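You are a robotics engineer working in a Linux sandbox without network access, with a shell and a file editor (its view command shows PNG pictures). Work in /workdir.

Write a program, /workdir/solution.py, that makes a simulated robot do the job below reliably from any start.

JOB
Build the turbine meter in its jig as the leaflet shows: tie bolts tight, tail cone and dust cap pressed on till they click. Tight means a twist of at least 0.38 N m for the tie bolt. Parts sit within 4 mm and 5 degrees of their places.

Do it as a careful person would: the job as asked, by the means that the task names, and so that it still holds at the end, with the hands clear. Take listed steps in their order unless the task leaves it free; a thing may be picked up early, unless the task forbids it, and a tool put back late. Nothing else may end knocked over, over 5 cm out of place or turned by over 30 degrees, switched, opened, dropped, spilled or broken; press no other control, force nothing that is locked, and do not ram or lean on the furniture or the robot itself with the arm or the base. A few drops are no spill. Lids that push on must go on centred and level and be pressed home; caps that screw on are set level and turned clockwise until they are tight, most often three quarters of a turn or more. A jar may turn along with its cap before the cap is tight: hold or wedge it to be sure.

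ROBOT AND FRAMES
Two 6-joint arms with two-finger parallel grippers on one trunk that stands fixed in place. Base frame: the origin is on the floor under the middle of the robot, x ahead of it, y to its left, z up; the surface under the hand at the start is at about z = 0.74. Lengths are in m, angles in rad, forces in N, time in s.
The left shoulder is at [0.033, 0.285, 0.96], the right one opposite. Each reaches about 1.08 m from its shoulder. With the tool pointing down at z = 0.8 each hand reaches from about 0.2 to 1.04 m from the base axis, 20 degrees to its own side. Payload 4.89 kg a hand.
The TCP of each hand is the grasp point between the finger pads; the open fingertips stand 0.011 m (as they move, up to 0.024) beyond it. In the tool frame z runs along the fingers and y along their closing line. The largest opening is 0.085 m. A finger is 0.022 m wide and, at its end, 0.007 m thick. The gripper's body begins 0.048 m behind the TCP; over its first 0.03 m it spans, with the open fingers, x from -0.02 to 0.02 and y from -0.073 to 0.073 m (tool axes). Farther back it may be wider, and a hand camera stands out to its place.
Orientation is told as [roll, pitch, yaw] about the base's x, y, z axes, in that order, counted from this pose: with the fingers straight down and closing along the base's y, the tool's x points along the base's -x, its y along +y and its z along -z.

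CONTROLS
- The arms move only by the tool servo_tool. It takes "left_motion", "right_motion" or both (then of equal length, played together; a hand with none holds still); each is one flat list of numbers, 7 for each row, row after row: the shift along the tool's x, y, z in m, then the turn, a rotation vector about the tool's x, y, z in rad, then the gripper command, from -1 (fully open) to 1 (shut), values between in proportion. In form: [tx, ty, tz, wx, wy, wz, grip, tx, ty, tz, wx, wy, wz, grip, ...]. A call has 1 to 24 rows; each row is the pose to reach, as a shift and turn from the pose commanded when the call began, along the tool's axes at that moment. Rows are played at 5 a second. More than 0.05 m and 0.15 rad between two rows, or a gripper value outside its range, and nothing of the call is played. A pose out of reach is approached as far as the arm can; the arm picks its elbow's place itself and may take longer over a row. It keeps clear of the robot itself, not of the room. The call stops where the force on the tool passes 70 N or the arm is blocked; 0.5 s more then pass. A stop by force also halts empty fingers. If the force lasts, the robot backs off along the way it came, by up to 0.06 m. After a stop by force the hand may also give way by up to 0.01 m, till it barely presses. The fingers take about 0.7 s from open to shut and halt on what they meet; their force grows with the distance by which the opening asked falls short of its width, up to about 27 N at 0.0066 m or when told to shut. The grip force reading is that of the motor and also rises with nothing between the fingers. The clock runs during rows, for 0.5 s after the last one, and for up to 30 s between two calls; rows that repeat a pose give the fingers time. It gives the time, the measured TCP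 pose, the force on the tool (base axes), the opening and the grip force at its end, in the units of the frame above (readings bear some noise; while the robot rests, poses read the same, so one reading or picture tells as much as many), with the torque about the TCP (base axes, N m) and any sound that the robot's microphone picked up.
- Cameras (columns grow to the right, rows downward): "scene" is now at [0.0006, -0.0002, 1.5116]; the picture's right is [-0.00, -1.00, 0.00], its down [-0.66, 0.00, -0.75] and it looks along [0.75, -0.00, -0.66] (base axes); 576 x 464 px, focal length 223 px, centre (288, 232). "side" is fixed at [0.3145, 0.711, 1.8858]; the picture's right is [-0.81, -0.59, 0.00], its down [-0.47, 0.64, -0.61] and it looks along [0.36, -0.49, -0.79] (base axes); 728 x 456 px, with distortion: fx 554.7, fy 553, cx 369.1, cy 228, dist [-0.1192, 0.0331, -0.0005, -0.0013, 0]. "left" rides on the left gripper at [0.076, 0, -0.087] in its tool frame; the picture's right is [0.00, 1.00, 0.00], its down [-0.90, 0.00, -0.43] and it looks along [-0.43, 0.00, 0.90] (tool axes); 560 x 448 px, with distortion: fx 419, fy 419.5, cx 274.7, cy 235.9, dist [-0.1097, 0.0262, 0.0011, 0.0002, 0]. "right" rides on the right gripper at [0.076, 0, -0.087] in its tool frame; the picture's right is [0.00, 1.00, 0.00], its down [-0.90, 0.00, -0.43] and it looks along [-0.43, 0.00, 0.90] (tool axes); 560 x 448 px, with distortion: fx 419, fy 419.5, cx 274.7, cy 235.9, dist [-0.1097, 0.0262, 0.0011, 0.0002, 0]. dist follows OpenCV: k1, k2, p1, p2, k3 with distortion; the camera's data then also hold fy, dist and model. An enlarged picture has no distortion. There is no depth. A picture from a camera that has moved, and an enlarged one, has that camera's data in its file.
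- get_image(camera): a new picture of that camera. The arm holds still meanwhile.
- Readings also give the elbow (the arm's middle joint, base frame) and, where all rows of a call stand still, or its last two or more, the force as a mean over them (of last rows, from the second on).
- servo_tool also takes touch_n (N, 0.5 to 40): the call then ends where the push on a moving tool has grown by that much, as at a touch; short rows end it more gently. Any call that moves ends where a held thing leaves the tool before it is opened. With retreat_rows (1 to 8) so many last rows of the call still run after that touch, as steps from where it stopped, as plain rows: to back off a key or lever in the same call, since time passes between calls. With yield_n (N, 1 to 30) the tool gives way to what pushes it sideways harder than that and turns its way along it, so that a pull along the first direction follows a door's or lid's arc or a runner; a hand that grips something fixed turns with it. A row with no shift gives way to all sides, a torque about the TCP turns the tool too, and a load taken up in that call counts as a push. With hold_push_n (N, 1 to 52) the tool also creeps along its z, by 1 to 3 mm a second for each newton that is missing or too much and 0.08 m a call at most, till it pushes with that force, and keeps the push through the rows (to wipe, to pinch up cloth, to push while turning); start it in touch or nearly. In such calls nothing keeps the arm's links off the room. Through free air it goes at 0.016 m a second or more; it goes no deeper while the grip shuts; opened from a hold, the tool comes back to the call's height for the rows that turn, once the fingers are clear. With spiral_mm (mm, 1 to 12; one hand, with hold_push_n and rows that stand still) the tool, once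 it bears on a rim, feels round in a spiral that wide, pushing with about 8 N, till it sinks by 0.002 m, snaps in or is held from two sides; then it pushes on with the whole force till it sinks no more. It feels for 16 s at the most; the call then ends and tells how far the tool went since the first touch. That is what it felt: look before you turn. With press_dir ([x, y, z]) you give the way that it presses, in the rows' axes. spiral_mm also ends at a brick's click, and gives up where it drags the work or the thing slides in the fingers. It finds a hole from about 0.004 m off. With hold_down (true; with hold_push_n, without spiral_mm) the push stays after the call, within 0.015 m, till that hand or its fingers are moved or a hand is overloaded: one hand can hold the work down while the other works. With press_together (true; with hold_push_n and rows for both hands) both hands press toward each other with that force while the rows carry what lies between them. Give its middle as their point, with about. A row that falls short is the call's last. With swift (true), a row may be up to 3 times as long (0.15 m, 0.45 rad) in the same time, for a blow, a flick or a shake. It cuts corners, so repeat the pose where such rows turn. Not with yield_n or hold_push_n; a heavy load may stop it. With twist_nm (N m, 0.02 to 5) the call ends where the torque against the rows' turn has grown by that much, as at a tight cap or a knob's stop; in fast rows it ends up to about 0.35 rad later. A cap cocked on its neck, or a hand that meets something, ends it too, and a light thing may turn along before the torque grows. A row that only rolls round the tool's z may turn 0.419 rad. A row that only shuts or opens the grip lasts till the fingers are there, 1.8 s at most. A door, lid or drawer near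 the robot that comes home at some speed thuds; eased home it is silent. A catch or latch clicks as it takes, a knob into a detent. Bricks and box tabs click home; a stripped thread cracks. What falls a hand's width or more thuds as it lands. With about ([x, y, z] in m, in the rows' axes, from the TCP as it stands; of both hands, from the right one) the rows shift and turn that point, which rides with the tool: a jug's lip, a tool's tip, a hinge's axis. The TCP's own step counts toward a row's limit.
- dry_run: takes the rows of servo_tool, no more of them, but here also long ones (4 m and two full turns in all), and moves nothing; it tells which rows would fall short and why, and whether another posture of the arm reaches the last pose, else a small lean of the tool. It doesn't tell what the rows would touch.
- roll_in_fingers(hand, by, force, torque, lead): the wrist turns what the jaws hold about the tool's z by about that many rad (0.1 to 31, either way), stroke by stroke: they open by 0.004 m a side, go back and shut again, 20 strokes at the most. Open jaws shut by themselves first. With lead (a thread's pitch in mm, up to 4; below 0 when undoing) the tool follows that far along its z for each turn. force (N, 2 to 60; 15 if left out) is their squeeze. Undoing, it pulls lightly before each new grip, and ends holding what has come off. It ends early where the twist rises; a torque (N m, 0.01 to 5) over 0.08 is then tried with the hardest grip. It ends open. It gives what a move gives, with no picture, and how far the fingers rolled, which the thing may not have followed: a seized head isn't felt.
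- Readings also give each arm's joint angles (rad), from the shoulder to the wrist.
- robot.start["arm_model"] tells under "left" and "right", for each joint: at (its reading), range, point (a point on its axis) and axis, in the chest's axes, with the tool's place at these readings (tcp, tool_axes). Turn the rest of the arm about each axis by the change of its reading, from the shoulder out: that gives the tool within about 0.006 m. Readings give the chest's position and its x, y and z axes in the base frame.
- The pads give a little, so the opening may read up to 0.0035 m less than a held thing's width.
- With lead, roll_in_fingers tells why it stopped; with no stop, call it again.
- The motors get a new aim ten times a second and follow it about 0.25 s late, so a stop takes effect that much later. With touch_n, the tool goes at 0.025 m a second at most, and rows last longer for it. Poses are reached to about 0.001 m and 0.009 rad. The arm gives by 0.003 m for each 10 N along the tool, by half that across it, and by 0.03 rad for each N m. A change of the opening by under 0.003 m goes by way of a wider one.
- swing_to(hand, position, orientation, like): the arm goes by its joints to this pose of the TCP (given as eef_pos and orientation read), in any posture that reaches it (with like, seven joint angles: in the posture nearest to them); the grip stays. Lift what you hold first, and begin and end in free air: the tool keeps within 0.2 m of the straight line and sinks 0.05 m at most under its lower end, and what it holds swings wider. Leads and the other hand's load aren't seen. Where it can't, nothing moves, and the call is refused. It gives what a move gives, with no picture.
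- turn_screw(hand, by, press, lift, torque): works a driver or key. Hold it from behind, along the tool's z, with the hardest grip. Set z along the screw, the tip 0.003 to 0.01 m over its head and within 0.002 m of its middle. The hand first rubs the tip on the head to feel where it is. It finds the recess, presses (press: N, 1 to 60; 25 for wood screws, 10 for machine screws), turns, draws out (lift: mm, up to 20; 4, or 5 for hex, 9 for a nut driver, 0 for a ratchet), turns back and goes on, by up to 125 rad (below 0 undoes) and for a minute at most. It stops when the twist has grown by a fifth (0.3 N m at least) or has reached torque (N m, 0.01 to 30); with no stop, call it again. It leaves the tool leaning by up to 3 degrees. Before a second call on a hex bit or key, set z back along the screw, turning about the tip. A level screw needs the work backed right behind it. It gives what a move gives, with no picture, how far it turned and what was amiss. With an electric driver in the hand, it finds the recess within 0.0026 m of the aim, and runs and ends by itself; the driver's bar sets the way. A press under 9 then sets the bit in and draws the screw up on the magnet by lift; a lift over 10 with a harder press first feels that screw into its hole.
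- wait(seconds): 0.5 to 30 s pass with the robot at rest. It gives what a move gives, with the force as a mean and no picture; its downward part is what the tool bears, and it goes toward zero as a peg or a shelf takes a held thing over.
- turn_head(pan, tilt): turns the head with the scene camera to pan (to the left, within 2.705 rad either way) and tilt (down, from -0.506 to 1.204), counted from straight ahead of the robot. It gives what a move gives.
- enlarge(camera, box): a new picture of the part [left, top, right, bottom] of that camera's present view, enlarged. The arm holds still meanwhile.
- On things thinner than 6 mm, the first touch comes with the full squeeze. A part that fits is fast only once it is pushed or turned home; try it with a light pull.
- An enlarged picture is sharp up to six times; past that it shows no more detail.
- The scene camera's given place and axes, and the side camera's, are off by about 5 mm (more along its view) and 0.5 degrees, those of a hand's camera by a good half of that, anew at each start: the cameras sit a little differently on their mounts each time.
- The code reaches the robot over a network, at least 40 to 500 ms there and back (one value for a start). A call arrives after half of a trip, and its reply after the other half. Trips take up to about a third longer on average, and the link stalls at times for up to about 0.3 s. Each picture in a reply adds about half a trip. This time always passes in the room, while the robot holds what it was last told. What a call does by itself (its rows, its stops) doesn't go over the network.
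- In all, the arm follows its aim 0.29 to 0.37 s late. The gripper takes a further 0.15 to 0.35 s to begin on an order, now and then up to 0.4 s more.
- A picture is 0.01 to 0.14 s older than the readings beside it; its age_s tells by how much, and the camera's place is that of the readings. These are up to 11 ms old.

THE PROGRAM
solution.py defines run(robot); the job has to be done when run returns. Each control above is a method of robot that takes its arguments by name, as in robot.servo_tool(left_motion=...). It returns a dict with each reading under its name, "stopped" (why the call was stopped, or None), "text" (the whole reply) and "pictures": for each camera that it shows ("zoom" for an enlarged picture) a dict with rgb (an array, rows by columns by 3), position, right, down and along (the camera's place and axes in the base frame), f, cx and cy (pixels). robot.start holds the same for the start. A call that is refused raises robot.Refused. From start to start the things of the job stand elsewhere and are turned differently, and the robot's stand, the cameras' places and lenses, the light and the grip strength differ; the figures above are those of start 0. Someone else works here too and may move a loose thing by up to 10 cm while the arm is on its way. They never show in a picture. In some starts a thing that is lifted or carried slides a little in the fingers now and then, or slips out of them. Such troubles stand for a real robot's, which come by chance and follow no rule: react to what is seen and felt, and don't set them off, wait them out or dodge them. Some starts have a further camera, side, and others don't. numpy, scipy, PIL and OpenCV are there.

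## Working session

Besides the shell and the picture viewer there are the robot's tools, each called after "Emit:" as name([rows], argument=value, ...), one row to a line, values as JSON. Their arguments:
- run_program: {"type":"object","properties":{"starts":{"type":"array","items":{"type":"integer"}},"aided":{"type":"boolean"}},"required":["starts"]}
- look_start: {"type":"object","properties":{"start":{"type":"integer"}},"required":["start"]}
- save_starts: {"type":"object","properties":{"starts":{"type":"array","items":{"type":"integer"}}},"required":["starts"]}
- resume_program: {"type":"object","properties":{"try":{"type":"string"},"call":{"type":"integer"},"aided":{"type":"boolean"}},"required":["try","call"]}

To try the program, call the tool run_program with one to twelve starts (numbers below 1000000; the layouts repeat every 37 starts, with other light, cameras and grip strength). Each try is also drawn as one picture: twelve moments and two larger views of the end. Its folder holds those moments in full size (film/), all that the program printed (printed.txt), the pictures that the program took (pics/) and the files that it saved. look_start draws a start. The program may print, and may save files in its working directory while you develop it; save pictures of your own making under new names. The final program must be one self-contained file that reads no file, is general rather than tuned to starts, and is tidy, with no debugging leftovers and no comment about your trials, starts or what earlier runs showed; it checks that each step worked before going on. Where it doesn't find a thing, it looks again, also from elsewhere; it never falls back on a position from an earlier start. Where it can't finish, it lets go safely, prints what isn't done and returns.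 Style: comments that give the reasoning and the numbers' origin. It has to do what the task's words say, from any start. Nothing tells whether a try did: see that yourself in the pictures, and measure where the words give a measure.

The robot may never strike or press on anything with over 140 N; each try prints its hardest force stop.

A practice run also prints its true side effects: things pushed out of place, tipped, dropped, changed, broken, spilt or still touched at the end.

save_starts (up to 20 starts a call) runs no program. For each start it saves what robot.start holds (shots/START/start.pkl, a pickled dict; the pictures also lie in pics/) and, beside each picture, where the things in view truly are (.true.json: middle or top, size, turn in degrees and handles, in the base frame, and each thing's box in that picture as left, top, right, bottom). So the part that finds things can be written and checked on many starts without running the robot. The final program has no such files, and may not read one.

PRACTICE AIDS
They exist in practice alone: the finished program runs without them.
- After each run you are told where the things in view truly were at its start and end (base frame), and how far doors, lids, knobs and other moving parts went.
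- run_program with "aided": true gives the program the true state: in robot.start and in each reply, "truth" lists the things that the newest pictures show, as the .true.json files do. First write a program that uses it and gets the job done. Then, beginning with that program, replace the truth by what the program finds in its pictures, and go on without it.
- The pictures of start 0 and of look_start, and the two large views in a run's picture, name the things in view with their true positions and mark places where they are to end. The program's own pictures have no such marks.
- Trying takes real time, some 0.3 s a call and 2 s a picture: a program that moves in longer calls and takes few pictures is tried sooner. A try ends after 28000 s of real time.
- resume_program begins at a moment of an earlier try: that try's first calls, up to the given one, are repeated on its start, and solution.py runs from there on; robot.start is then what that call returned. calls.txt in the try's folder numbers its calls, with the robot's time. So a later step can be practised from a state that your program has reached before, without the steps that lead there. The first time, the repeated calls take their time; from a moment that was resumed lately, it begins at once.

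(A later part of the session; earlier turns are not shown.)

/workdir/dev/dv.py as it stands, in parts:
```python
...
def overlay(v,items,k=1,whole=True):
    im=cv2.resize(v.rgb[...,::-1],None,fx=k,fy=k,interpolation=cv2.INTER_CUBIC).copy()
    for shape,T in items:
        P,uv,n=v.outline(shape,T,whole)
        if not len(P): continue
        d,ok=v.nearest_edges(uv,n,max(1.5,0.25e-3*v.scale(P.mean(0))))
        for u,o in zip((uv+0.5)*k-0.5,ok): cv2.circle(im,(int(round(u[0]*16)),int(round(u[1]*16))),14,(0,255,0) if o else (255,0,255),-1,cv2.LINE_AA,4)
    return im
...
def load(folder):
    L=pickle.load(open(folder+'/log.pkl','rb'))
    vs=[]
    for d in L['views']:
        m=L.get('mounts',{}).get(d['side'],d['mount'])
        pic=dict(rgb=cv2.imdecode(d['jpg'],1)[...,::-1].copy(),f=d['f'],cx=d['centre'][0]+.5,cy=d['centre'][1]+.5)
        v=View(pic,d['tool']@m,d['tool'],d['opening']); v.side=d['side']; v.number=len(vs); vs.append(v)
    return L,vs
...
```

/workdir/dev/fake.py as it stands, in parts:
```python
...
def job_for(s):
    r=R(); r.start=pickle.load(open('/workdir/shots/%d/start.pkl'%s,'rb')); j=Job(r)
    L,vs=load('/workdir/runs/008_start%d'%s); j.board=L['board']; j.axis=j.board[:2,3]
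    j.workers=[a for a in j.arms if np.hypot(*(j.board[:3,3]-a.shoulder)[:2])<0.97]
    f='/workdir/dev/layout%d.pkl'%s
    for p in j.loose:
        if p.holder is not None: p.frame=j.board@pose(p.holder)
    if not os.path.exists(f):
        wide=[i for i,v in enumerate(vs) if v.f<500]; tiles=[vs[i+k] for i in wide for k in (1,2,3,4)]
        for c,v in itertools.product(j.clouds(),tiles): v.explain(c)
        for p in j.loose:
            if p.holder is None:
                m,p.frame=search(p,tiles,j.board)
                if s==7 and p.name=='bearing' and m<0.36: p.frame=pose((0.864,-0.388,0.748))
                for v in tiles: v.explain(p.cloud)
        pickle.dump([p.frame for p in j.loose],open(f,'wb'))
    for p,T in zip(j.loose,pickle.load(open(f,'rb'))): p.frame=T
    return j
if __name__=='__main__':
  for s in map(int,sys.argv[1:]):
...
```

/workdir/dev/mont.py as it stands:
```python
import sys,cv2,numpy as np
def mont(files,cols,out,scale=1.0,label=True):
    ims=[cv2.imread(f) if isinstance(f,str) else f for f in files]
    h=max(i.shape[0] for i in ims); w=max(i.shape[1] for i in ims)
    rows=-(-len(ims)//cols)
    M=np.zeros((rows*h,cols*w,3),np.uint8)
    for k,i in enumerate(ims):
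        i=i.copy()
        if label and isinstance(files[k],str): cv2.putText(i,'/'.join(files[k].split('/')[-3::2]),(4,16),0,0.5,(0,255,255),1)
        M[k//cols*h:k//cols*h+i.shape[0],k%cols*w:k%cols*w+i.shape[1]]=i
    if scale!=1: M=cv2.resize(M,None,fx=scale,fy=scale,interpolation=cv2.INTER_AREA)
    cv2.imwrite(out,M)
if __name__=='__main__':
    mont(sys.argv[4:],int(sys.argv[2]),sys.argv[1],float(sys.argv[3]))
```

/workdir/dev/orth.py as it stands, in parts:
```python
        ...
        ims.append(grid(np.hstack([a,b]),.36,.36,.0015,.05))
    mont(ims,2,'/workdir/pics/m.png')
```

```bash
cd /workdir && grep survey runs/009_start0/notes.txt | head -11 | cut -c1-100; python3 - <<'E'
import pickle,re
L=pickle.load(open('runs/009_start0/log.pkl','rb'))
for m in L['moves']:
    ex=[l for l in m['text'].split('\n') if not re.match(r'(clock|left_|right_|chest|head pan)',l)]
    if ex and not m['stopped']: print(round(m['clock']),ex)
    if 459<m['clock']<466: print('  ',round(m['clock'],1),m['tool'][:3,3].round(4),m['goal'][:3,3].round(4) if m['goal'] is not None else None,m['force'],ex)
E
tail -8 runs/009_start3/notes.txt | cut -c1-150;  tail -12 runs/009_start8/notes.txt | cut -c1-150; cat > dev/ev.py <<'E'
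from dv import *
def events(folder,numbers,out='/workdir/pics/m.png',cols=3,scale=0.8):
    L,vs=load(folder); ims=[]
    for n in numbers:
        v=vs[n]; e=[e for e in L['events'] if e['view']==n]
        if e:
            e=e[-1]; v.screens=[(getattr(sol,s),f) for s,f in e['screens']]
            im=overlay(v,[(getattr(sol,e['shape']),e['fit'])]) if e['shape'] else v.rgb[...,::-1].copy(); cv2.putText(im,e['line'][:60],(2,14),0,.5,(0,255,255))
        else: im=v.rgb[...,::-1].copy()
        ims.append(im)
    mont(ims,min(cols,len(ims)),out,scale)
if __name__=='__main__': events('/workdir/runs/'+sys.argv[1],[int(x) for x in sys.argv[2:]])
E
cd dev; python3 ev.py 009_start0 23 68 69 88 89 90
```

```text
   61 survey outlet flange 0.53 (952.0 283.4 748.1 l0.0 y-0)
   61 survey inlet spool 0.65 (700.4 297.0 748.1 l0.0 y-0)
   61 survey dust cap 0.71 (938.3 -76.5 748.1 l0.0 y-0)
   61 survey rotor 0.55 (946.2 -182.1 748.1 l0.0 y-0)
   61 survey clear housing 0.58 (724.8 -228.9 748.1 l0.0 y-0)
   61 survey shaft carrier 0.47 (743.2 387.1 740.1 l0.0 y-0)
   61 survey pick-up collar 0.52 (690.0 -410.4 742.4 l4.5 y108)
   61 survey flow straightener 0.61 (781.5 168.2 748.1 l0.0 y-0)
   61 survey bearing 0.50 (651.4 230.4 745.4 l41.8 y-0)
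   61 survey bearing 0.49 (798.1 -135.5 748.1 l0.0 y-0)
   61 survey tail cone 0.44 (754.0 -452.2 740.1 l0.0 y-0)
4 ["right joints allow a turn about the tool's z of: [3.316, -2.618]"]
7 ["left joints allow a turn about the tool's z of: [2.793, -3.142]"]
10 ["left joints allow a turn about the tool's z of: [2.793, -3.142]"]
14 ["left joints allow a turn about the tool's z of: [4.189, -1.745]"]
19 ["left joints allow a turn about the tool's z of: [2.793, -3.142]"]
24 ["left joints allow a turn about the tool's z of: [1.396, -4.538]"]
29 ["left joints allow a turn about the tool's z of: [2.618, -3.316]"]
34 ["right joints allow a turn about the tool's z of: [3.142, -2.793]"]
38 ["right joints allow a turn about the tool's z of: [4.538, -1.396]"]
43 ["right joints allow a turn about the tool's z of: [3.142, -2.793]"]
47 ["right joints allow a turn about the tool's z of: [1.745, -4.189]"]
54 ["right joints allow a turn about the tool's z of: [2.967, -2.967]"]
57 ["right joints allow a turn about the tool's z of: [3.316, -2.618]"]
61 ["left joints allow a turn about the tool's z of: [3.142, -2.793]"]
89 ["left joints allow a turn about the tool's z of: [2.618, -3.316]"]
94 ["right joints allow a turn about the tool's z of: [2.967, -2.967]"]
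96 ["right joints allow a turn about the tool's z of: [2.967, -2.967]"]
98 ["right joints allow a turn about the tool's z of: [2.967, -2.967]"]
100 ["right joints allow a turn about the tool's z of: [2.967, -2.967]"]
103 ["right joints allow a turn about the tool's z of: [2.967, -2.967]"]
106 ["right joints allow a turn about the tool's z of: [2.967, -2.967]"]
108 ["right joints allow a turn about the tool's z of: [2.967, -2.967]"]
109 ["right joints allow a turn about the tool's z of: [2.967, -2.967]"]
114 ["right joints allow a turn about the tool's z of: [2.967, -2.967]"]
115 ["right joints allow a turn about the tool's z of: [2.967, -2.967]"]
116 ["right joints allow a turn about the tool's z of: [2.967, -2.967]"]
122 ["right joints allow a turn about the tool's z of: [3.316, -2.618]"]
126 ["left joints allow a turn about the tool's z of: [2.967, -2.967]"]
128 ["left joints allow a turn about the tool's z of: [2.967, -2.967]"]
131 ["left joints allow a turn about the tool's z of: [2.967, -2.967]"]
133 ["left joints allow a turn about the tool's z of: [2.967, -2.967]"]
135 ["left joints allow a turn about the tool's z of: [2.967, -2.967]"]
140 ["left joints allow a turn about the tool's z of: [2.793, -3.142]"]
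142 ["left joints allow a turn about the tool's z of: [2.793, -3.142]"]
143 ["left joints allow a turn about the tool's z of: [2.793, -3.142]"]
144 ["left joints allow a turn about the tool's z of: [2.793, -3.142]"]
145 ["left joints allow a turn about the tool's z of: [2.793, -3.142]"]
149 ["left joints allow a turn about the tool's z of: [2.793, -3.142]"]
151 ["left joints allow a turn about the tool's z of: [2.793, -3.142]"]
152 ["left joints allow a turn about the tool's z of: [2.793, -3.142]"]
157 ["left joints allow a turn about the tool's z of: [2.094, -3.84]"]
161 ["left joints allow a turn about the tool's z of: [2.618, -3.316]"]
164 ["right joints allow a turn about the tool's z of: [2.094, -3.84]"]
168 ["right joints allow a turn about the tool's z of: [3.316, -2.618]"]
172 ["left joints allow a turn about the tool's z of: [4.014, -1.92]"]
199 ["left joints allow a turn about the tool's z of: [2.967, -3.142]"]
201 ["left joints allow a turn about the tool's z of: [2.967, -3.142]"]
203 ["left joints allow a turn about the tool's z of: [2.967, -3.142]"]
205 ["left joints allow a turn about the tool's z of: [2.967, -3.142]"]
206 ["left joints allow a turn about the tool's z of: [2.967, -3.142]"]
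208 ["left joints allow a turn about the tool's z of: [2.967, -3.142]"]
213 ["left joints allow a turn about the tool's z of: [2.618, -3.316]"]
216 ["right joints allow a turn about the tool's z of: [3.84, -2.094]"]
220 ["right joints allow a turn about the tool's z of: [3.316, -2.618]"]
223 ["left joints allow a turn about the tool's z of: [2.269, -3.665]"]
248 ["left joints allow a turn about the tool's z of: [2.967, -2.967]"]
251 ["left joints allow a turn about the tool's z of: [2.967, -2.967]"]
253 ["left joints allow a turn about the tool's z of: [2.967, -2.967]"]
254 ["left joints allow a turn about the tool's z of: [2.967, -2.967]"]
257 ["left joints allow a turn about the tool's z of: [2.967, -2.967]"]
260 ["left joints allow a turn about the tool's z of: [2.793, -3.142]"]
262 ["left joints allow a turn about the tool's z of: [2.793, -3.142]"]
263 ["left joints allow a turn about the tool's z of: [2.793, -3.142]"]
269 ["left joints allow a turn about the tool's z of: [2.793, -3.142]"]
270 ["left joints allow a turn about the tool's z of: [2.793, -3.142]"]
272 ["left joints allow a turn about the tool's z of: [2.793, -3.142]"]
276 ["left joints allow a turn about the tool's z of: [2.967, -2.967]"]
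278 ["left joints allow a turn about the tool's z of: [2.967, -2.967]"]
280 ["left joints allow a turn about the tool's z of: [2.967, -2.967]"]
282 ["left joints allow a turn about the tool's z of: [2.967, -2.967]"]
284 ["left joints allow a turn about the tool's z of: [2.967, -2.967]"]
287 ["left joints allow a turn about the tool's z of: [2.793, -3.142]"]
289 ["left joints allow a turn about the tool's z of: [2.793, -3.142]"]
290 ["left joints allow a turn about the tool's z of: [2.793, -3.142]"]
294 ["left joints allow a turn about the tool's z of: [2.793, -3.142]"]
295 ["left joints allow a turn about the tool's z of: [2.793, -3.142]"]
296 ["left joints allow a turn about the tool's z of: [2.793, -3.142]"]
298 ["left joints allow a turn about the tool's z of: [2.793, -3.142]"]
303 ["left joints allow a turn about the tool's z of: [3.142, -2.967]"]
305 ["left joints allow a turn about the tool's z of: [3.142, -2.793]"]
308 ["left joints allow a turn about the tool's z of: [3.142, -2.793]"]
310 ["left joints allow a turn about the tool's z of: [3.142, -2.793]"]
312 ["left joints allow a turn about the tool's z of: [3.142, -2.793]"]
317 ["left joints allow a turn about the tool's z of: [2.793, -3.142]"]
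319 ["left joints allow a turn about the tool's z of: [2.793, -3.142]"]
320 ["left joints allow a turn about the tool's z of: [2.793, -3.142]"]
323 ["left joints allow a turn about the tool's z of: [2.793, -3.142]"]
324 ["left joints allow a turn about the tool's z of: [2.793, -3.142]"]
325 ["left joints allow a turn about the tool's z of: [2.793, -3.142]"]
327 ["left joints allow a turn about the tool's z of: [2.793, -3.142]"]
333 ["left joints allow a turn about the tool's z of: [2.618, -3.316]"]
338 ["right joints allow a turn about the tool's z of: [2.967, -2.967]"]
340 ["right joints allow a turn about the tool's z of: [2.967, -2.967]"]
342 ["right joints allow a turn about the tool's z of: [2.967, -2.967]"]
343 ["right joints allow a turn about the tool's z of: [2.967, -2.967]"]
346 ["right joints allow a turn about the tool's z of: [2.967, -2.967]"]
348 ["right joints allow a turn about the tool's z of: [2.967, -2.967]"]
350 ["right joints allow a turn about the tool's z of: [2.967, -2.967]"]
352 ["right joints allow a turn about the tool's z of: [2.967, -2.967]"]
357 ["right joints allow a turn about the tool's z of: [2.967, -2.967]"]
360 ["right joints allow a turn about the tool's z of: [2.967, -2.967]"]
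361 ["right joints allow a turn about the tool's z of: [2.967, -2.967]"]
363 ["right joints allow a turn about the tool's z of: [2.967, -2.967]"]
365 ["right joints allow a turn about the tool's z of: [2.967, -2.967]"]
369 ["right joints allow a turn about the tool's z of: [2.793, -3.142]"]
371 ["right joints allow a turn about the tool's z of: [2.793, -3.142]"]
373 ["right joints allow a turn about the tool's z of: [2.793, -3.142]"]
376 ["right joints allow a turn about the tool's z of: [2.793, -3.142]"]
378 ["right joints allow a turn about the tool's z of: [2.793, -3.142]"]
381 ["right joints allow a turn about the tool's z of: [2.967, -2.967]"]
383 ["right joints allow a turn about the tool's z of: [2.967, -2.967]"]
384 ["right joints allow a turn about the tool's z of: [2.967, -2.967]"]
390 ["right joints allow a turn about the tool's z of: [2.967, -2.967]"]
391 ["right joints allow a turn about the tool's z of: [2.967, -2.967]"]
392 ["right joints allow a turn about the tool's z of: [2.967, -2.967]"]
394 ["right joints allow a turn about the tool's z of: [2.967, -2.967]"]
396 ["right joints allow a turn about the tool's z of: [2.967, -2.967]"]
401 ["right joints allow a turn about the tool's z of: [3.316, -2.618]"]
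406 ["left joints allow a turn about the tool's z of: [3.142, -2.967]"]
408 ["left joints allow a turn about the tool's z of: [3.142, -2.967]"]
410 ["left joints allow a turn about the tool's z of: [3.142, -2.967]"]
411 ["left joints allow a turn about the tool's z of: [3.142, -2.967]"]
414 ["left joints allow a turn about the tool's z of: [3.142, -2.967]"]
418 ["left joints allow a turn about the tool's z of: [2.793, -3.142]"]
420 ["left joints allow a turn about the tool's z of: [2.793, -3.142]"]
421 ["left joints allow a turn about the tool's z of: [2.793, -3.142]"]
422 ["left joints allow a turn about the tool's z of: [2.793, -3.142]"]
426 ["left joints allow a turn about the tool's z of: [2.793, -3.142]"]
427 ["left joints allow a turn about the tool's z of: [2.793, -3.142]"]
429 ["left joints allow a turn about the tool's z of: [2.793, -3.142]"]
431 ["left joints allow a turn about the tool's z of: [2.793, -3.142]"]
436 ["left joints allow a turn about the tool's z of: [2.618, -3.316]"]
441 ["right joints allow a turn about the tool's z of: [2.967, -2.967]"]
443 ["right joints allow a turn about the tool's z of: [2.967, -2.967]"]
446 ["right joints allow a turn about the tool's z of: [2.967, -2.967]"]
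447 ["right joints allow a turn about the tool's z of: [2.967, -2.967]"]
449 ["right joints allow a turn about the tool's z of: [2.967, -2.967]"]
454 ["right joints allow a turn about the tool's z of: [2.967, -2.967]"]
456 ["right joints allow a turn about the tool's z of: [2.967, -2.967]"]
457 ["right joints allow a turn about the tool's z of: [2.967, -2.967]"]
   459.8 [ 0.7848 -0.0445  0.8832] [ 0.7846 -0.0444  0.8797] [-1.   0.7  0.5] ["right joints allow a turn about the tool's z of: [2.967, -2.967]", 'heard: snap', "stopped in row 11 (right hand): the force on the tool changed by as much as was asked; the commanded pose now lies on the row's line, as far along as the tool got"]
463 ["right joints allow a turn about the tool's z of: [2.967, -2.967]"]
   463.4 [ 0.7852 -0.0441  0.8797] [ 0.7846 -0.0444  0.8702] [-0.2 -1.1 17.3] ["right joints allow a turn about the tool's z of: [2.967, -2.967]"]
465 ["right joints allow a turn about the tool's z of: [2.967, -2.967]"]
   464.6 [ 0.7852 -0.0441  0.8797] [ 0.7852 -0.0441  0.8802] [-0.7 -1.3 17.2] ["right joints allow a turn about the tool's z of: [2.967, -2.967]"]
467 ["right joints allow a turn about the tool's z of: [2.967, -2.967]"]
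468 ["right joints allow a turn about the tool's z of: [2.967, -2.967]"]
472 ["right joints allow a turn about the tool's z of: [2.967, -2.967]"]
474 ["right joints allow a turn about the tool's z of: [2.967, -2.967]"]
476 ["right joints allow a turn about the tool's z of: [2.967, -2.967]"]
478 ["right joints allow a turn about the tool's z of: [2.967, -2.967]"]
481 ["right joints allow a turn about the tool's z of: [2.967, -2.967]"]
484 ["right joints allow a turn about the tool's z of: [2.967, -2.967]"]
486 ["right joints allow a turn about the tool's z of: [2.967, -3.142]"]
487 ["right joints allow a turn about the tool's z of: [2.967, -2.967]"]
493 ["right joints allow a turn about the tool's z of: [2.967, -2.967]"]
498 ["right joints allow a turn about the tool's z of: [2.967, -2.967]"]
499 ["right joints allow a turn about the tool's z of: [2.967, -2.967]"]
500 ["right joints allow a turn about the tool's z of: [2.967, -2.967]"]
503 ["right joints allow a turn about the tool's z of: [2.967, -2.967]"]
507 ["right joints allow a turn about the tool's z of: [2.967, -3.142]"]
509 ["right joints allow a turn about the tool's z of: [2.967, -3.142]"]
512 ["right joints allow a turn about the tool's z of: [2.967, -3.142]"]
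514 ["right joints allow a turn about the tool's z of: [2.967, -3.142]"]
516 ["right joints allow a turn about the tool's z of: [2.967, -3.142]"]
519 ["right joints allow a turn about the tool's z of: [2.967, -2.967]"]
521 ["right joints allow a turn about the tool's z of: [2.967, -2.967]"]
522 ["right joints allow a turn about the tool's z of: [2.967, -2.967]"]
528 ["right joints allow a turn about the tool's z of: [2.967, -2.967]"]
532 ["right joints allow a turn about the tool's z of: [2.967, -2.967]"]
534 ["right joints allow a turn about the tool's z of: [2.967, -2.967]"]
535 ["right joints allow a turn about the tool's z of: [2.967, -2.967]"]
538 ["right joints allow a turn about the tool's z of: [2.967, -2.967]"]
544 ["right joints allow a turn about the tool's z of: [1.745, -4.189]"]
548 ["right joints allow a turn about the tool's z of: [2.443, -3.491]"]
552 ["right joints allow a turn about the tool's z of: [2.967, -2.967]"]
556 ["right joints allow a turn about the tool's z of: [3.316, -2.618]"]
559 ["left joints allow a turn about the tool's z of: [3.142, -2.793]"]
575 ["left joints allow a turn about the tool's z of: [2.618, -3.316]"]
580 ["right joints allow a turn about the tool's z of: [1.745, -4.189]"]
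584 ["right joints allow a turn about the tool's z of: [2.793, -3.316]"]
588 ["right joints allow a turn about the tool's z of: [2.094, -3.84]"]
592 ["right joints allow a turn about the tool's z of: [3.316, -2.618]"]
596 ["left joints allow a turn about the tool's z of: [4.014, -1.92]"]
611 ["left joints allow a turn about the tool's z of: [2.618, -3.316]"]
615 ["right joints allow a turn about the tool's z of: [2.793, -3.316]"]
618 ["right joints allow a turn about the tool's z of: [2.793, -3.316]"]
620 ["right joints allow a turn about the tool's z of: [2.793, -3.316]"]
622 ["right joints allow a turn about the tool's z of: [2.793, -3.316]"]
625 ["right joints allow a turn about the tool's z of: [2.793, -3.316]"]
629 ["right joints allow a turn about the tool's z of: [3.491, -2.443]"]
630 ["right joints allow a turn about the tool's z of: [3.491, -2.443]"]
632 ["right joints allow a turn about the tool's z of: [3.491, -2.443]"]
638 ["right joints allow a turn about the tool's z of: [3.491, -2.443]"]
642 ["right joints allow a turn about the tool's z of: [3.491, -2.443]"]
643 ["right joints allow a turn about the tool's z of: [3.491, -2.443]"]
644 ["right joints allow a turn about the tool's z of: [3.491, -2.443]"]
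646 ["right joints allow a turn about the tool's z of: [3.491, -2.443]"]
652 ["right joints allow a turn about the tool's z of: [3.316, -2.618]"]
657 ["left joints allow a turn about the tool's z of: [2.967, -3.142]"]
659 ["left joints allow a turn about the tool's z of: [2.967, -3.142]"]
661 ["left joints allow a turn about the tool's z of: [2.967, -3.142]"]
663 ["left joints allow a turn about the tool's z of: [2.967, -3.142]"]
665 ["left joints allow a turn about the tool's z of: [2.967, -3.142]"]
668 ["left joints allow a turn about the tool's z of: [2.793, -3.142]"]
670 ["left joints allow a turn about the tool's z of: [2.793, -3.142]"]
672 ["left joints allow a turn about the tool's z of: [2.793, -3.142]"]
675 ["left joints allow a turn about the tool's z of: [2.793, -3.142]"]
676 ["left joints allow a turn about the tool's z of: [2.793, -3.142]"]
678 ["left joints allow a turn about the tool's z of: [2.793, -3.142]"]
679 ["left joints allow a turn about the tool's z of: [2.793, -3.142]"]
684 ["left joints allow a turn about the tool's z of: [2.967, -2.967]"]
688 ["left joints allow a turn about the tool's z of: [2.967, -2.967]"]
690 ["left joints allow a turn about the tool's z of: [2.967, -2.967]"]
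693 ["left joints allow a turn about the tool's z of: [2.967, -2.967]"]
695 ["left joints allow a turn about the tool's z of: [2.967, -2.967]"]
699 ["left joints allow a turn about the tool's z of: [3.491, -2.618]"]
701 ["left joints allow a turn about the tool's z of: [3.491, -2.618]"]
703 ["left joints allow a turn about the tool's z of: [3.491, -2.618]"]
705 ["left joints allow a turn about the tool's z of: [3.491, -2.618]"]
706 ["left joints allow a turn about the tool's z of: [3.491, -2.618]"]
708 ["left joints allow a turn about the tool's z of: [3.491, -2.618]"]
710 ["left joints allow a turn about the tool's z of: [3.491, -2.618]"]
   84 hold gasket 0.90 [0.07 0.06 -1.23] [-1.43 -0.24 -0.22] #14
   88 aim [-0.11 0.15 12.74]
   90 lowered [0.09 0.65 3.14] [0.40 -0.20 0.40] stopped in row 10 (right hand): the force on the tool changed by as much as was asked; the commanded 
   96 check gasket 1.00 [0.01 0.49 -0.01] 0.06 1.00 [0.00 0.49 14.00] -0.00 #15
   96 plan inlet spool right 64.00 [0.23 -0.10] (726.5 -221.3 779.4 l0.0 y-0)
  102 locate inlet spool 0.88 (726.4 -221.1 748.3 l0.0 y-45) -0.26 0.04 #16
  108 down [0.36 -0.28 -0.61] None
  110 grip 48.20 [0.70 -0.40 -0.40]
  458 down [0.45 1.02 -1.10] None
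  461 grip 49.60 [0.90 0.60 0.50]
  466 hold clear housing 0.90 [-0.15 -0.12 -0.31] [-0.22 -0.16 -0.01] #51
  470 aim [0.63 -0.26 59.63]
  471 aim [-0.47 0.24 57.53]
  472 aim [-0.37 0.24 58.33]
  482 lowered [-0.12 -0.88 0.63] [-1.00 0.70 2.70] None None
  487 check clear housing 0.89 [-0.34 -0.71 0.34] 0.14 0.89 [-0.17 -0.31 70.00] 0.00 #52
  487 plan pick-up collar right 65.00 [0.01 1.84] (945.3 -182.4 769.7 l8.0 y114)
  499 locate pick-up collar 0.85 (944.9 -183.0 747.8 l0.0 y-20) 0.75 0.22 #53
  504 down [0.06 1.01 0.41] None
  506 grip 58.50 [0.10 -0.30 3.30]
```

View /workdir/pics/m.png

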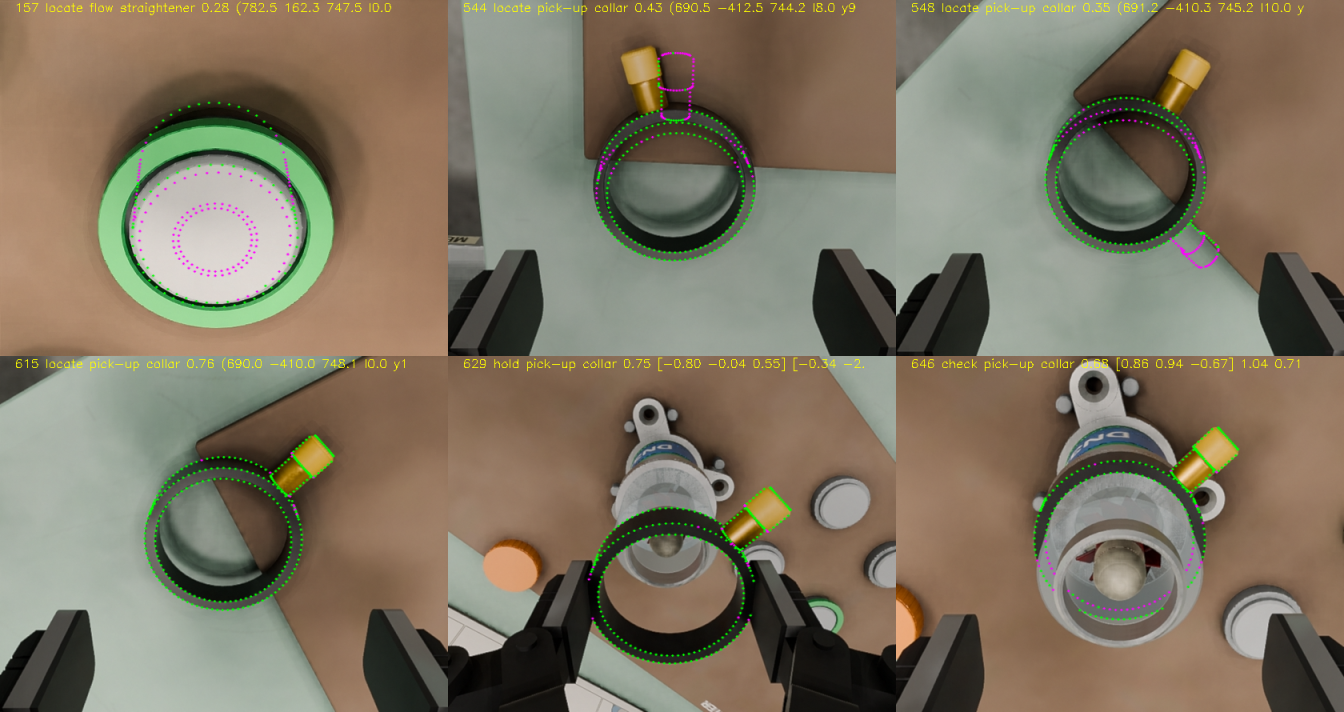

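```bash
cd /workdir; ls; wc -l src/*.py dev/*.py; cat dev/build.sh; cat src/a_head.py src/b_shapes.py
```

```text
dev
pics
runs
shots
solution.py
src
start0
    95 src/a_head.py
   167 src/b_shapes.py
   206 src/c_vision.py
   211 src/d_hand.py
   131 src/e_board.py
    83 src/e_parts.py
   211 src/f_bench.py
   145 src/g_job.py
    46 dev/cal1.py
    38 dev/cal2.py
    22 dev/col.py
    14 dev/col2.py
    27 dev/dv.py
    12 dev/ev.py
    37 dev/fake.py
    52 dev/geo.py
    13 dev/geo2.py
    30 dev/geo3.py
    15 dev/hand.py
    38 dev/lib0.py
    43 dev/log.py
    14 dev/mont.py
    20 dev/orth.py
    17 dev/s1.py
  1249 dev/sol.py
    21 dev/t1.py
    13 dev/t2.py
    48 dev/v0.py
  3018 total
#!/bin/bash
# build.sh [tail.py]: the clean program goes to dev/sol.py; solution.py gets it plus a development tail
cd /workdir; cat src/*.py > dev/sol.py; cat dev/sol.py $@ > solution.py
"""Builds the turbine meter in its jig, in the order of the leaflet.

The head camera finds the board, the hand cameras find the parts on it. Each
part is measured by fitting the edges of its model to an enlarged picture three
times: where it lies, how it sits in the fingers, and where it has come to rest
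on the stack. The last fit checks the step and gives the aim of the next one.

Lengths are in m and angles in rad, except in the tables of shapes (mm). A pose
is a 4 x 4 matrix. A part's frame has its origin in the middle of its foot and z
up along its axis.
"""
import collections
import functools
import itertools

import cv2
import numpy as np
from scipy.optimize import least_squares
from scipy.spatial.transform import Rotation

MM = 1e-3
DEG = np.pi / 180
UP = np.array([0.0, 0.0, 1.0])
TOOL_DOWN = np.diag([-1.0, 1.0, -1.0])  # the tool's axes at orientation [0, 0, 0]


class Trouble(Exception):
    """A step did not work; the text says what was seen or felt."""


# --------------------------------------------------------------------------
# Poses
# --------------------------------------------------------------------------

def turn(vector):
    return cv2.Rodrigues(np.asarray(vector, float))[0]


def turn_vector(matrix):
    return Rotation.from_matrix(matrix[:3, :3]).as_rotvec()


def about_z(angle):
    return turn([0, 0, angle])


def pose(place=(0, 0, 0), axes=np.eye(3)):
    out = np.eye(4)
    out[:3, :3], out[:3, 3] = axes, place
    return out


def inverse(frame):
    return pose(-frame[:3, :3].T @ frame[:3, 3], frame[:3, :3].T)


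def carry(frame, points):
    """Points given in the frame, in the axes that the frame is given in."""
    return np.asarray(points, float) @ frame[:3, :3].T + frame[:3, 3]


def shifted(frame, shift):
    return pose(frame[:3, 3] + shift, frame[:3, :3])


def unit(vectors):
    vectors = np.asarray(vectors, float)
    return vectors / (np.linalg.norm(vectors, axis=-1, keepdims=True) + 1e-12)


def swing(start, end):
    """The smallest rotation that takes one direction to another."""
    axis = np.cross(start, end)
    angle = np.arctan2(np.linalg.norm(axis), np.dot(start, end))
    return turn(angle * unit(axis + [1e-9, 0, 0]))


def lean_of(frame):
    return np.arccos(np.clip(frame[2, 2], -1, 1))


def yaw_of(frame):
    """The turn about the vertical that is left once the lean is taken out."""
    level = swing(frame[:3, 2], UP) @ frame[:3, :3]
    return np.arctan2(level[1, 0], level[0, 0])


def wrap(angle, period=2 * np.pi):
    return (angle + period / 2) % period - period / 2


def apart(first, second):
    """The level distance between two poses."""
    return np.linalg.norm(first[:2, 3] - second[:2, 3])


# --------------------------------------------------------------------------
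# Shapes. All sizes were measured in calibrated pictures from several sides.
# --------------------------------------------------------------------------

class Piece:
    """A solid of revolution.

    outline: the corners (r, z) of its section, anticlockwise, in mm.
    rings: the circles (r, z) that show as edges in a picture.
    """
    CELL = 0.2  # mm; the grid in which the section is looked up

    def __init__(self, outline, rings, place=(0, 0, 0), axes=np.eye(3), clear=False):
        self.frame = pose(np.array(place) * MM, axes)
        self.clear = clear
        corners = np.array(outline, float)
        self.size = corners.max(0) * MM
        # The section is shrunk by a cell, so that an edge doesn't hide itself.
        cells = np.round(corners / self.CELL).astype(np.int32) + [0, 2]
        section = np.zeros(cells.max(0)[::-1] + 3, np.uint8)
        self.section = cv2.erode(cv2.fillPoly(section, [cells], 1), np.ones((3, 3)))
        self.rings = self.dotted(rings)
        # Any other corner shows only where one of its two faces is turned away.
        faces = unit((np.roll(corners, -1, 0) - corners)[:, ::-1] * [1, -1])
        self.folds = self.dotted([(*corner, *faces[k - 1], *faces[k])
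                                  for k, corner in enumerate(outline)
                                  if corner not in rings and corner[0] > corners[:, 0].min()], 7)
        # Outward faces give the contour: (r, z, the normal's r and z) every 1.5 mm.
        skin = []
        for start, end in zip(corners, np.roll(corners, -1, 0)):
            run = end - start
            count = int(np.linalg.norm(run) / 1.5) if run[1] > 0 else 0
            skin += [(*(start + run * (k + 0.5) / count) * MM, *unit([run[1], -run[0]]))
                     for k in range(count)]
        self.skin = np.array(skin).reshape(-1, 4)
        # The surface as points 3 mm apart, to keep the hands clear of it.
        a, r, z = np.array([(angle, *spot) for start, end in zip(corners, np.roll(corners, -1, 0))
                            for spot in np.linspace(start, end, 1 + int(np.hypot(*end - start) / 3), False)
                            for angle in np.linspace(0, 2 * np.pi, 1 + int(2 * spot[0]), False)]).T
        self.cloud = carry(self.frame, np.c_[r * np.cos(a), r * np.sin(a), z] * MM)

    @staticmethod
    def dotted(circles, columns=3):
        """Rows (angle, r, z, ...) for a point every 2 mm or so round each circle."""
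        return np.array([(angle, r * MM, z * MM, *rest) for r, z, *rest in circles
                         for angle in np.linspace(0, 2 * np.pi, max(36, int(3 * r)), False)]
                        ).reshape(-1, columns)

    def edges(self, eye):
        """Points on the rings and on the contour as seen from eye, and their tangents."""
        eye = carry(inverse(self.frame), eye)
        a, r, z, out, up, next_out, next_up = self.folds.T
        level, rise = eye[0] * np.cos(a) + eye[1] * np.sin(a) - r, eye[2] - z
        folded = (out * level + up * rise) * (next_out * level + next_up * rise) < 0
        a, r, z = np.vstack([self.rings, self.folds[folded, :3]]).T
        points = [np.c_[r * np.cos(a), r * np.sin(a), z]]
        tangents = [np.c_[-np.sin(a), np.cos(a), 0 * a]]
        r, z, out, up = self.skin.T
        # On the contour the normal is square to the line of sight.
        cosine = (r * out - (eye[2] - z) * up) / (out * np.hypot(*eye[:2]) + 1e-9)
        seen = abs(cosine) < 0.97
        r, z, out, up = self.skin[seen].T
        for sign in (-1, 1):
            a = np.arctan2(eye[1], eye[0]) + sign * np.arccos(cosine[seen])
            points.append(np.c_[r * np.cos(a), r * np.sin(a), z])
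            tangents.append(np.c_[-up * np.cos(a), -up * np.sin(a), out])
        return carry(self.frame, np.vstack(points)), np.vstack(tangents) @ self.frame[:3, :3].T

    def holds(self, points):
        local = carry(inverse(self.frame), points) / (self.CELL * MM)
        rows, columns = self.section.shape
        row = np.clip(local[..., 2] + 2.5, 0, rows - 1).astype(int)
        column = np.minimum(np.hypot(local[..., 0], local[..., 1]) + 0.5, columns - 1)
        return self.section[row, column.astype(int)] > 0


class Shape:
    """A round core, and pieces and straight edges (mm) that stand out from it.

    hull: pieces that take up room but have no edges to go by.
    period: the turn after which the shape looks the same; None if it is round.
    """
    SIGHT = np.cumsum(np.linspace(0.7, 3, 36)) * MM  # steps along a line of sight

    def __init__(self, core, extras=(), lines=(), period=None, hull=()):
        self.core, self.extras, self.period = list(core), list(extras), period
        self.body = self.core + list(hull)
        self.cloud = np.vstack([piece.cloud for piece in self.body + self.extras])
        self.radius = max(piece.size[0] for piece in self.body)
        self.height = max(piece.size[1] + piece.frame[2, 3] for piece in core)
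        self.span = np.hypot(*self.cloud[:, :2].T).max()
        self.lines = np.array([(start + (end - start) * share, unit(end - start))
                               for start, end in np.reshape(lines, (-1, 2, 3)) * MM
                               for share in np.linspace(0.1, 0.9, 8)]).reshape(-1, 2, 3)

    def edges(self, eye, whole=True):
        """The edge points that an eye (in the shape's frame) sees, and their tangents."""
        found = [piece.edges(eye) for piece in self.core + self.extras * whole]
        found += [(self.lines[:, 0], self.lines[:, 1])] * whole
        points, tangents = (np.vstack(each) for each in zip(*found))
        seen = ~self.hides(points, eye, whole)
        return points[seen], tangents[seen]

    def hides(self, points, eye, whole=True):
        sight = points[:, None] + unit(eye - points)[:, None] * self.SIGHT[:, None]
        hidden = np.zeros(len(points), bool)
        for piece in self.body + self.extras * whole:
            if not piece.clear:
                hidden |= piece.holds(sight).any(1)
        return hidden


def tube(inner, outer, low, high):
    return [(inner, low), (outer, low), (outer, high), (inner, high)]


def spigot(z):
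    """The chamfered steel collar, 10 mm high, that centres the next part."""
    top = [(19, z + 8.8), (17.8, z + 10), (17, z + 10), (16.3, z + 9.3)]
    return Piece([(16.3, z), (19, z)] + top, top + [(19, z)])


def lugs(thickness, mouth, bore, depth):
    """The three bolt lugs of a flange, and their straight upper edges."""
    pieces, lines = [], []
    for angle in LUG_ANGLES:
        axes = about_z(angle)
        hole = [(mouth, thickness), (bore, thickness - depth)]
        pieces.append(Piece([(bore, 0), (11, 0), (11, thickness)] + hole,
                            [(11, thickness)] + hole, axes @ [BOLT_CIRCLE / MM, 0, 0]))
        lines += [[axes @ (x, y, thickness) for x in (28, 43)] for y in (-11, 11)]
    return dict(extras=pieces, lines=lines, period=2 * np.pi / 3)


BOLT_CIRCLE = 43 * MM
LUG_ANGLES = np.array([0, 120, -120]) * DEG
ALONG_X = turn([0, np.pi / 2, 0])

BASE = Shape([Piece(tube(16.3, 29, 0, 14), [(29, 14)]), spigot(14)], **lugs(14, 7, 3.9, 3))
GASKET = Shape([Piece(tube(20, 25, 0.3, 3.8), [(20, 4), (25, 3.8), (25, 0.3)])])
SPOOL = Shape([Piece(tube(16.3, 25, 0, 29.7), [(25, 29.7), (25, 0)]), spigot(30)])
STRAIGHTENER = Shape([Piece(tube(0, 15.8, 0.6, 29.6),
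                            [(15.8, 29.6), (14.4, 30), (8, 30), (7, 30)])])
CARRIER = Shape([Piece(tube(16.3, 25, 0, 13.8), [(25, 13.8), (25, 0)]), spigot(14),
                 Piece([(0, 16), (6, 16), (6, 25.5), (2.5, 25.5), (2.5, 63), (1.5, 64), (0, 64)],
                       [(6, 25.5)])])
BEARING = Shape([Piece([(2.7, 0), (8, 0), (8, 7.7), (3.8, 8), (2.7, 6.9)],
                       [(8, 7.7), (6.6, 8), (4.8, 8), (3.8, 8), (2.7, 6.9), (8, 0)])])
ROTOR = Shape([Piece([(2.7, 0), (8, 0), (8, 14), (3.8, 14), (2.7, 12.9)],
                     [(8, 14), (3.8, 14), (2.7, 12.9)])],
              hull=[Piece(tube(7, 15, 0.5, 13), [])])  # the blades
CONE = Shape([Piece([(0, 0), (8, 0), (8, 11.5), (6.2, 15), (2, 18), (0, 18)], [(8, 0), (8, 7.5)])])
HOUSING = Shape([Piece(tube(16.3, 29, 0, 9.5), [(29, 9.5), (16.3, 9.5), (25, 9.5)]),
                 Piece(tube(16.3, 25, 9.5, 49.3), [(25, 49.3)], clear=True), spigot(50)])
COLLAR = Shape([Piece(tube(25.6, 29.5, 0, 14), [(29.5, 14), (25.6, 14)])],
               [Piece([(0, 0), (5, 0), (5, 11), (5.9, 11), (5.9, 20), (4.9, 21), (0, 21)], [(5.9, 11)],
                      (29.5, 0, 7), ALONG_X)], period=2 * np.pi)
FLANGE = Shape([Piece(tube(16.3, 29, 0, 12), [(29, 12)]),
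                Piece([(16.3, 12), (20, 12), (20, 34.8), (18.8, 36), (16.3, 36)],
                      [(20, 34.8), (18.8, 36), (16.3, 36), (20, 12)])], **lugs(12, 5.2, 4.2, 1))
CAP = Shape([Piece(tube(0, 22.9, 0, 13.4), [(22.9, 13.4), (22.9, 0)])])
BOLT = Shape([Piece([(0, 0), (4, 0), (4, 130), (6.5, 130), (6.5, 138), (0, 138)],
                    [(6.5, 138), (6.5, 130), (4, 0)])])

SLEEVE = Shape([Piece(tube(4.3, 7.2, 0, 55), [(7.2, 55)])])
PEG = Shape([Piece(tube(0, 22, 0, 9), []), Piece(tube(0, 18.5, 9, 15), [(18.5, 15)])])
```

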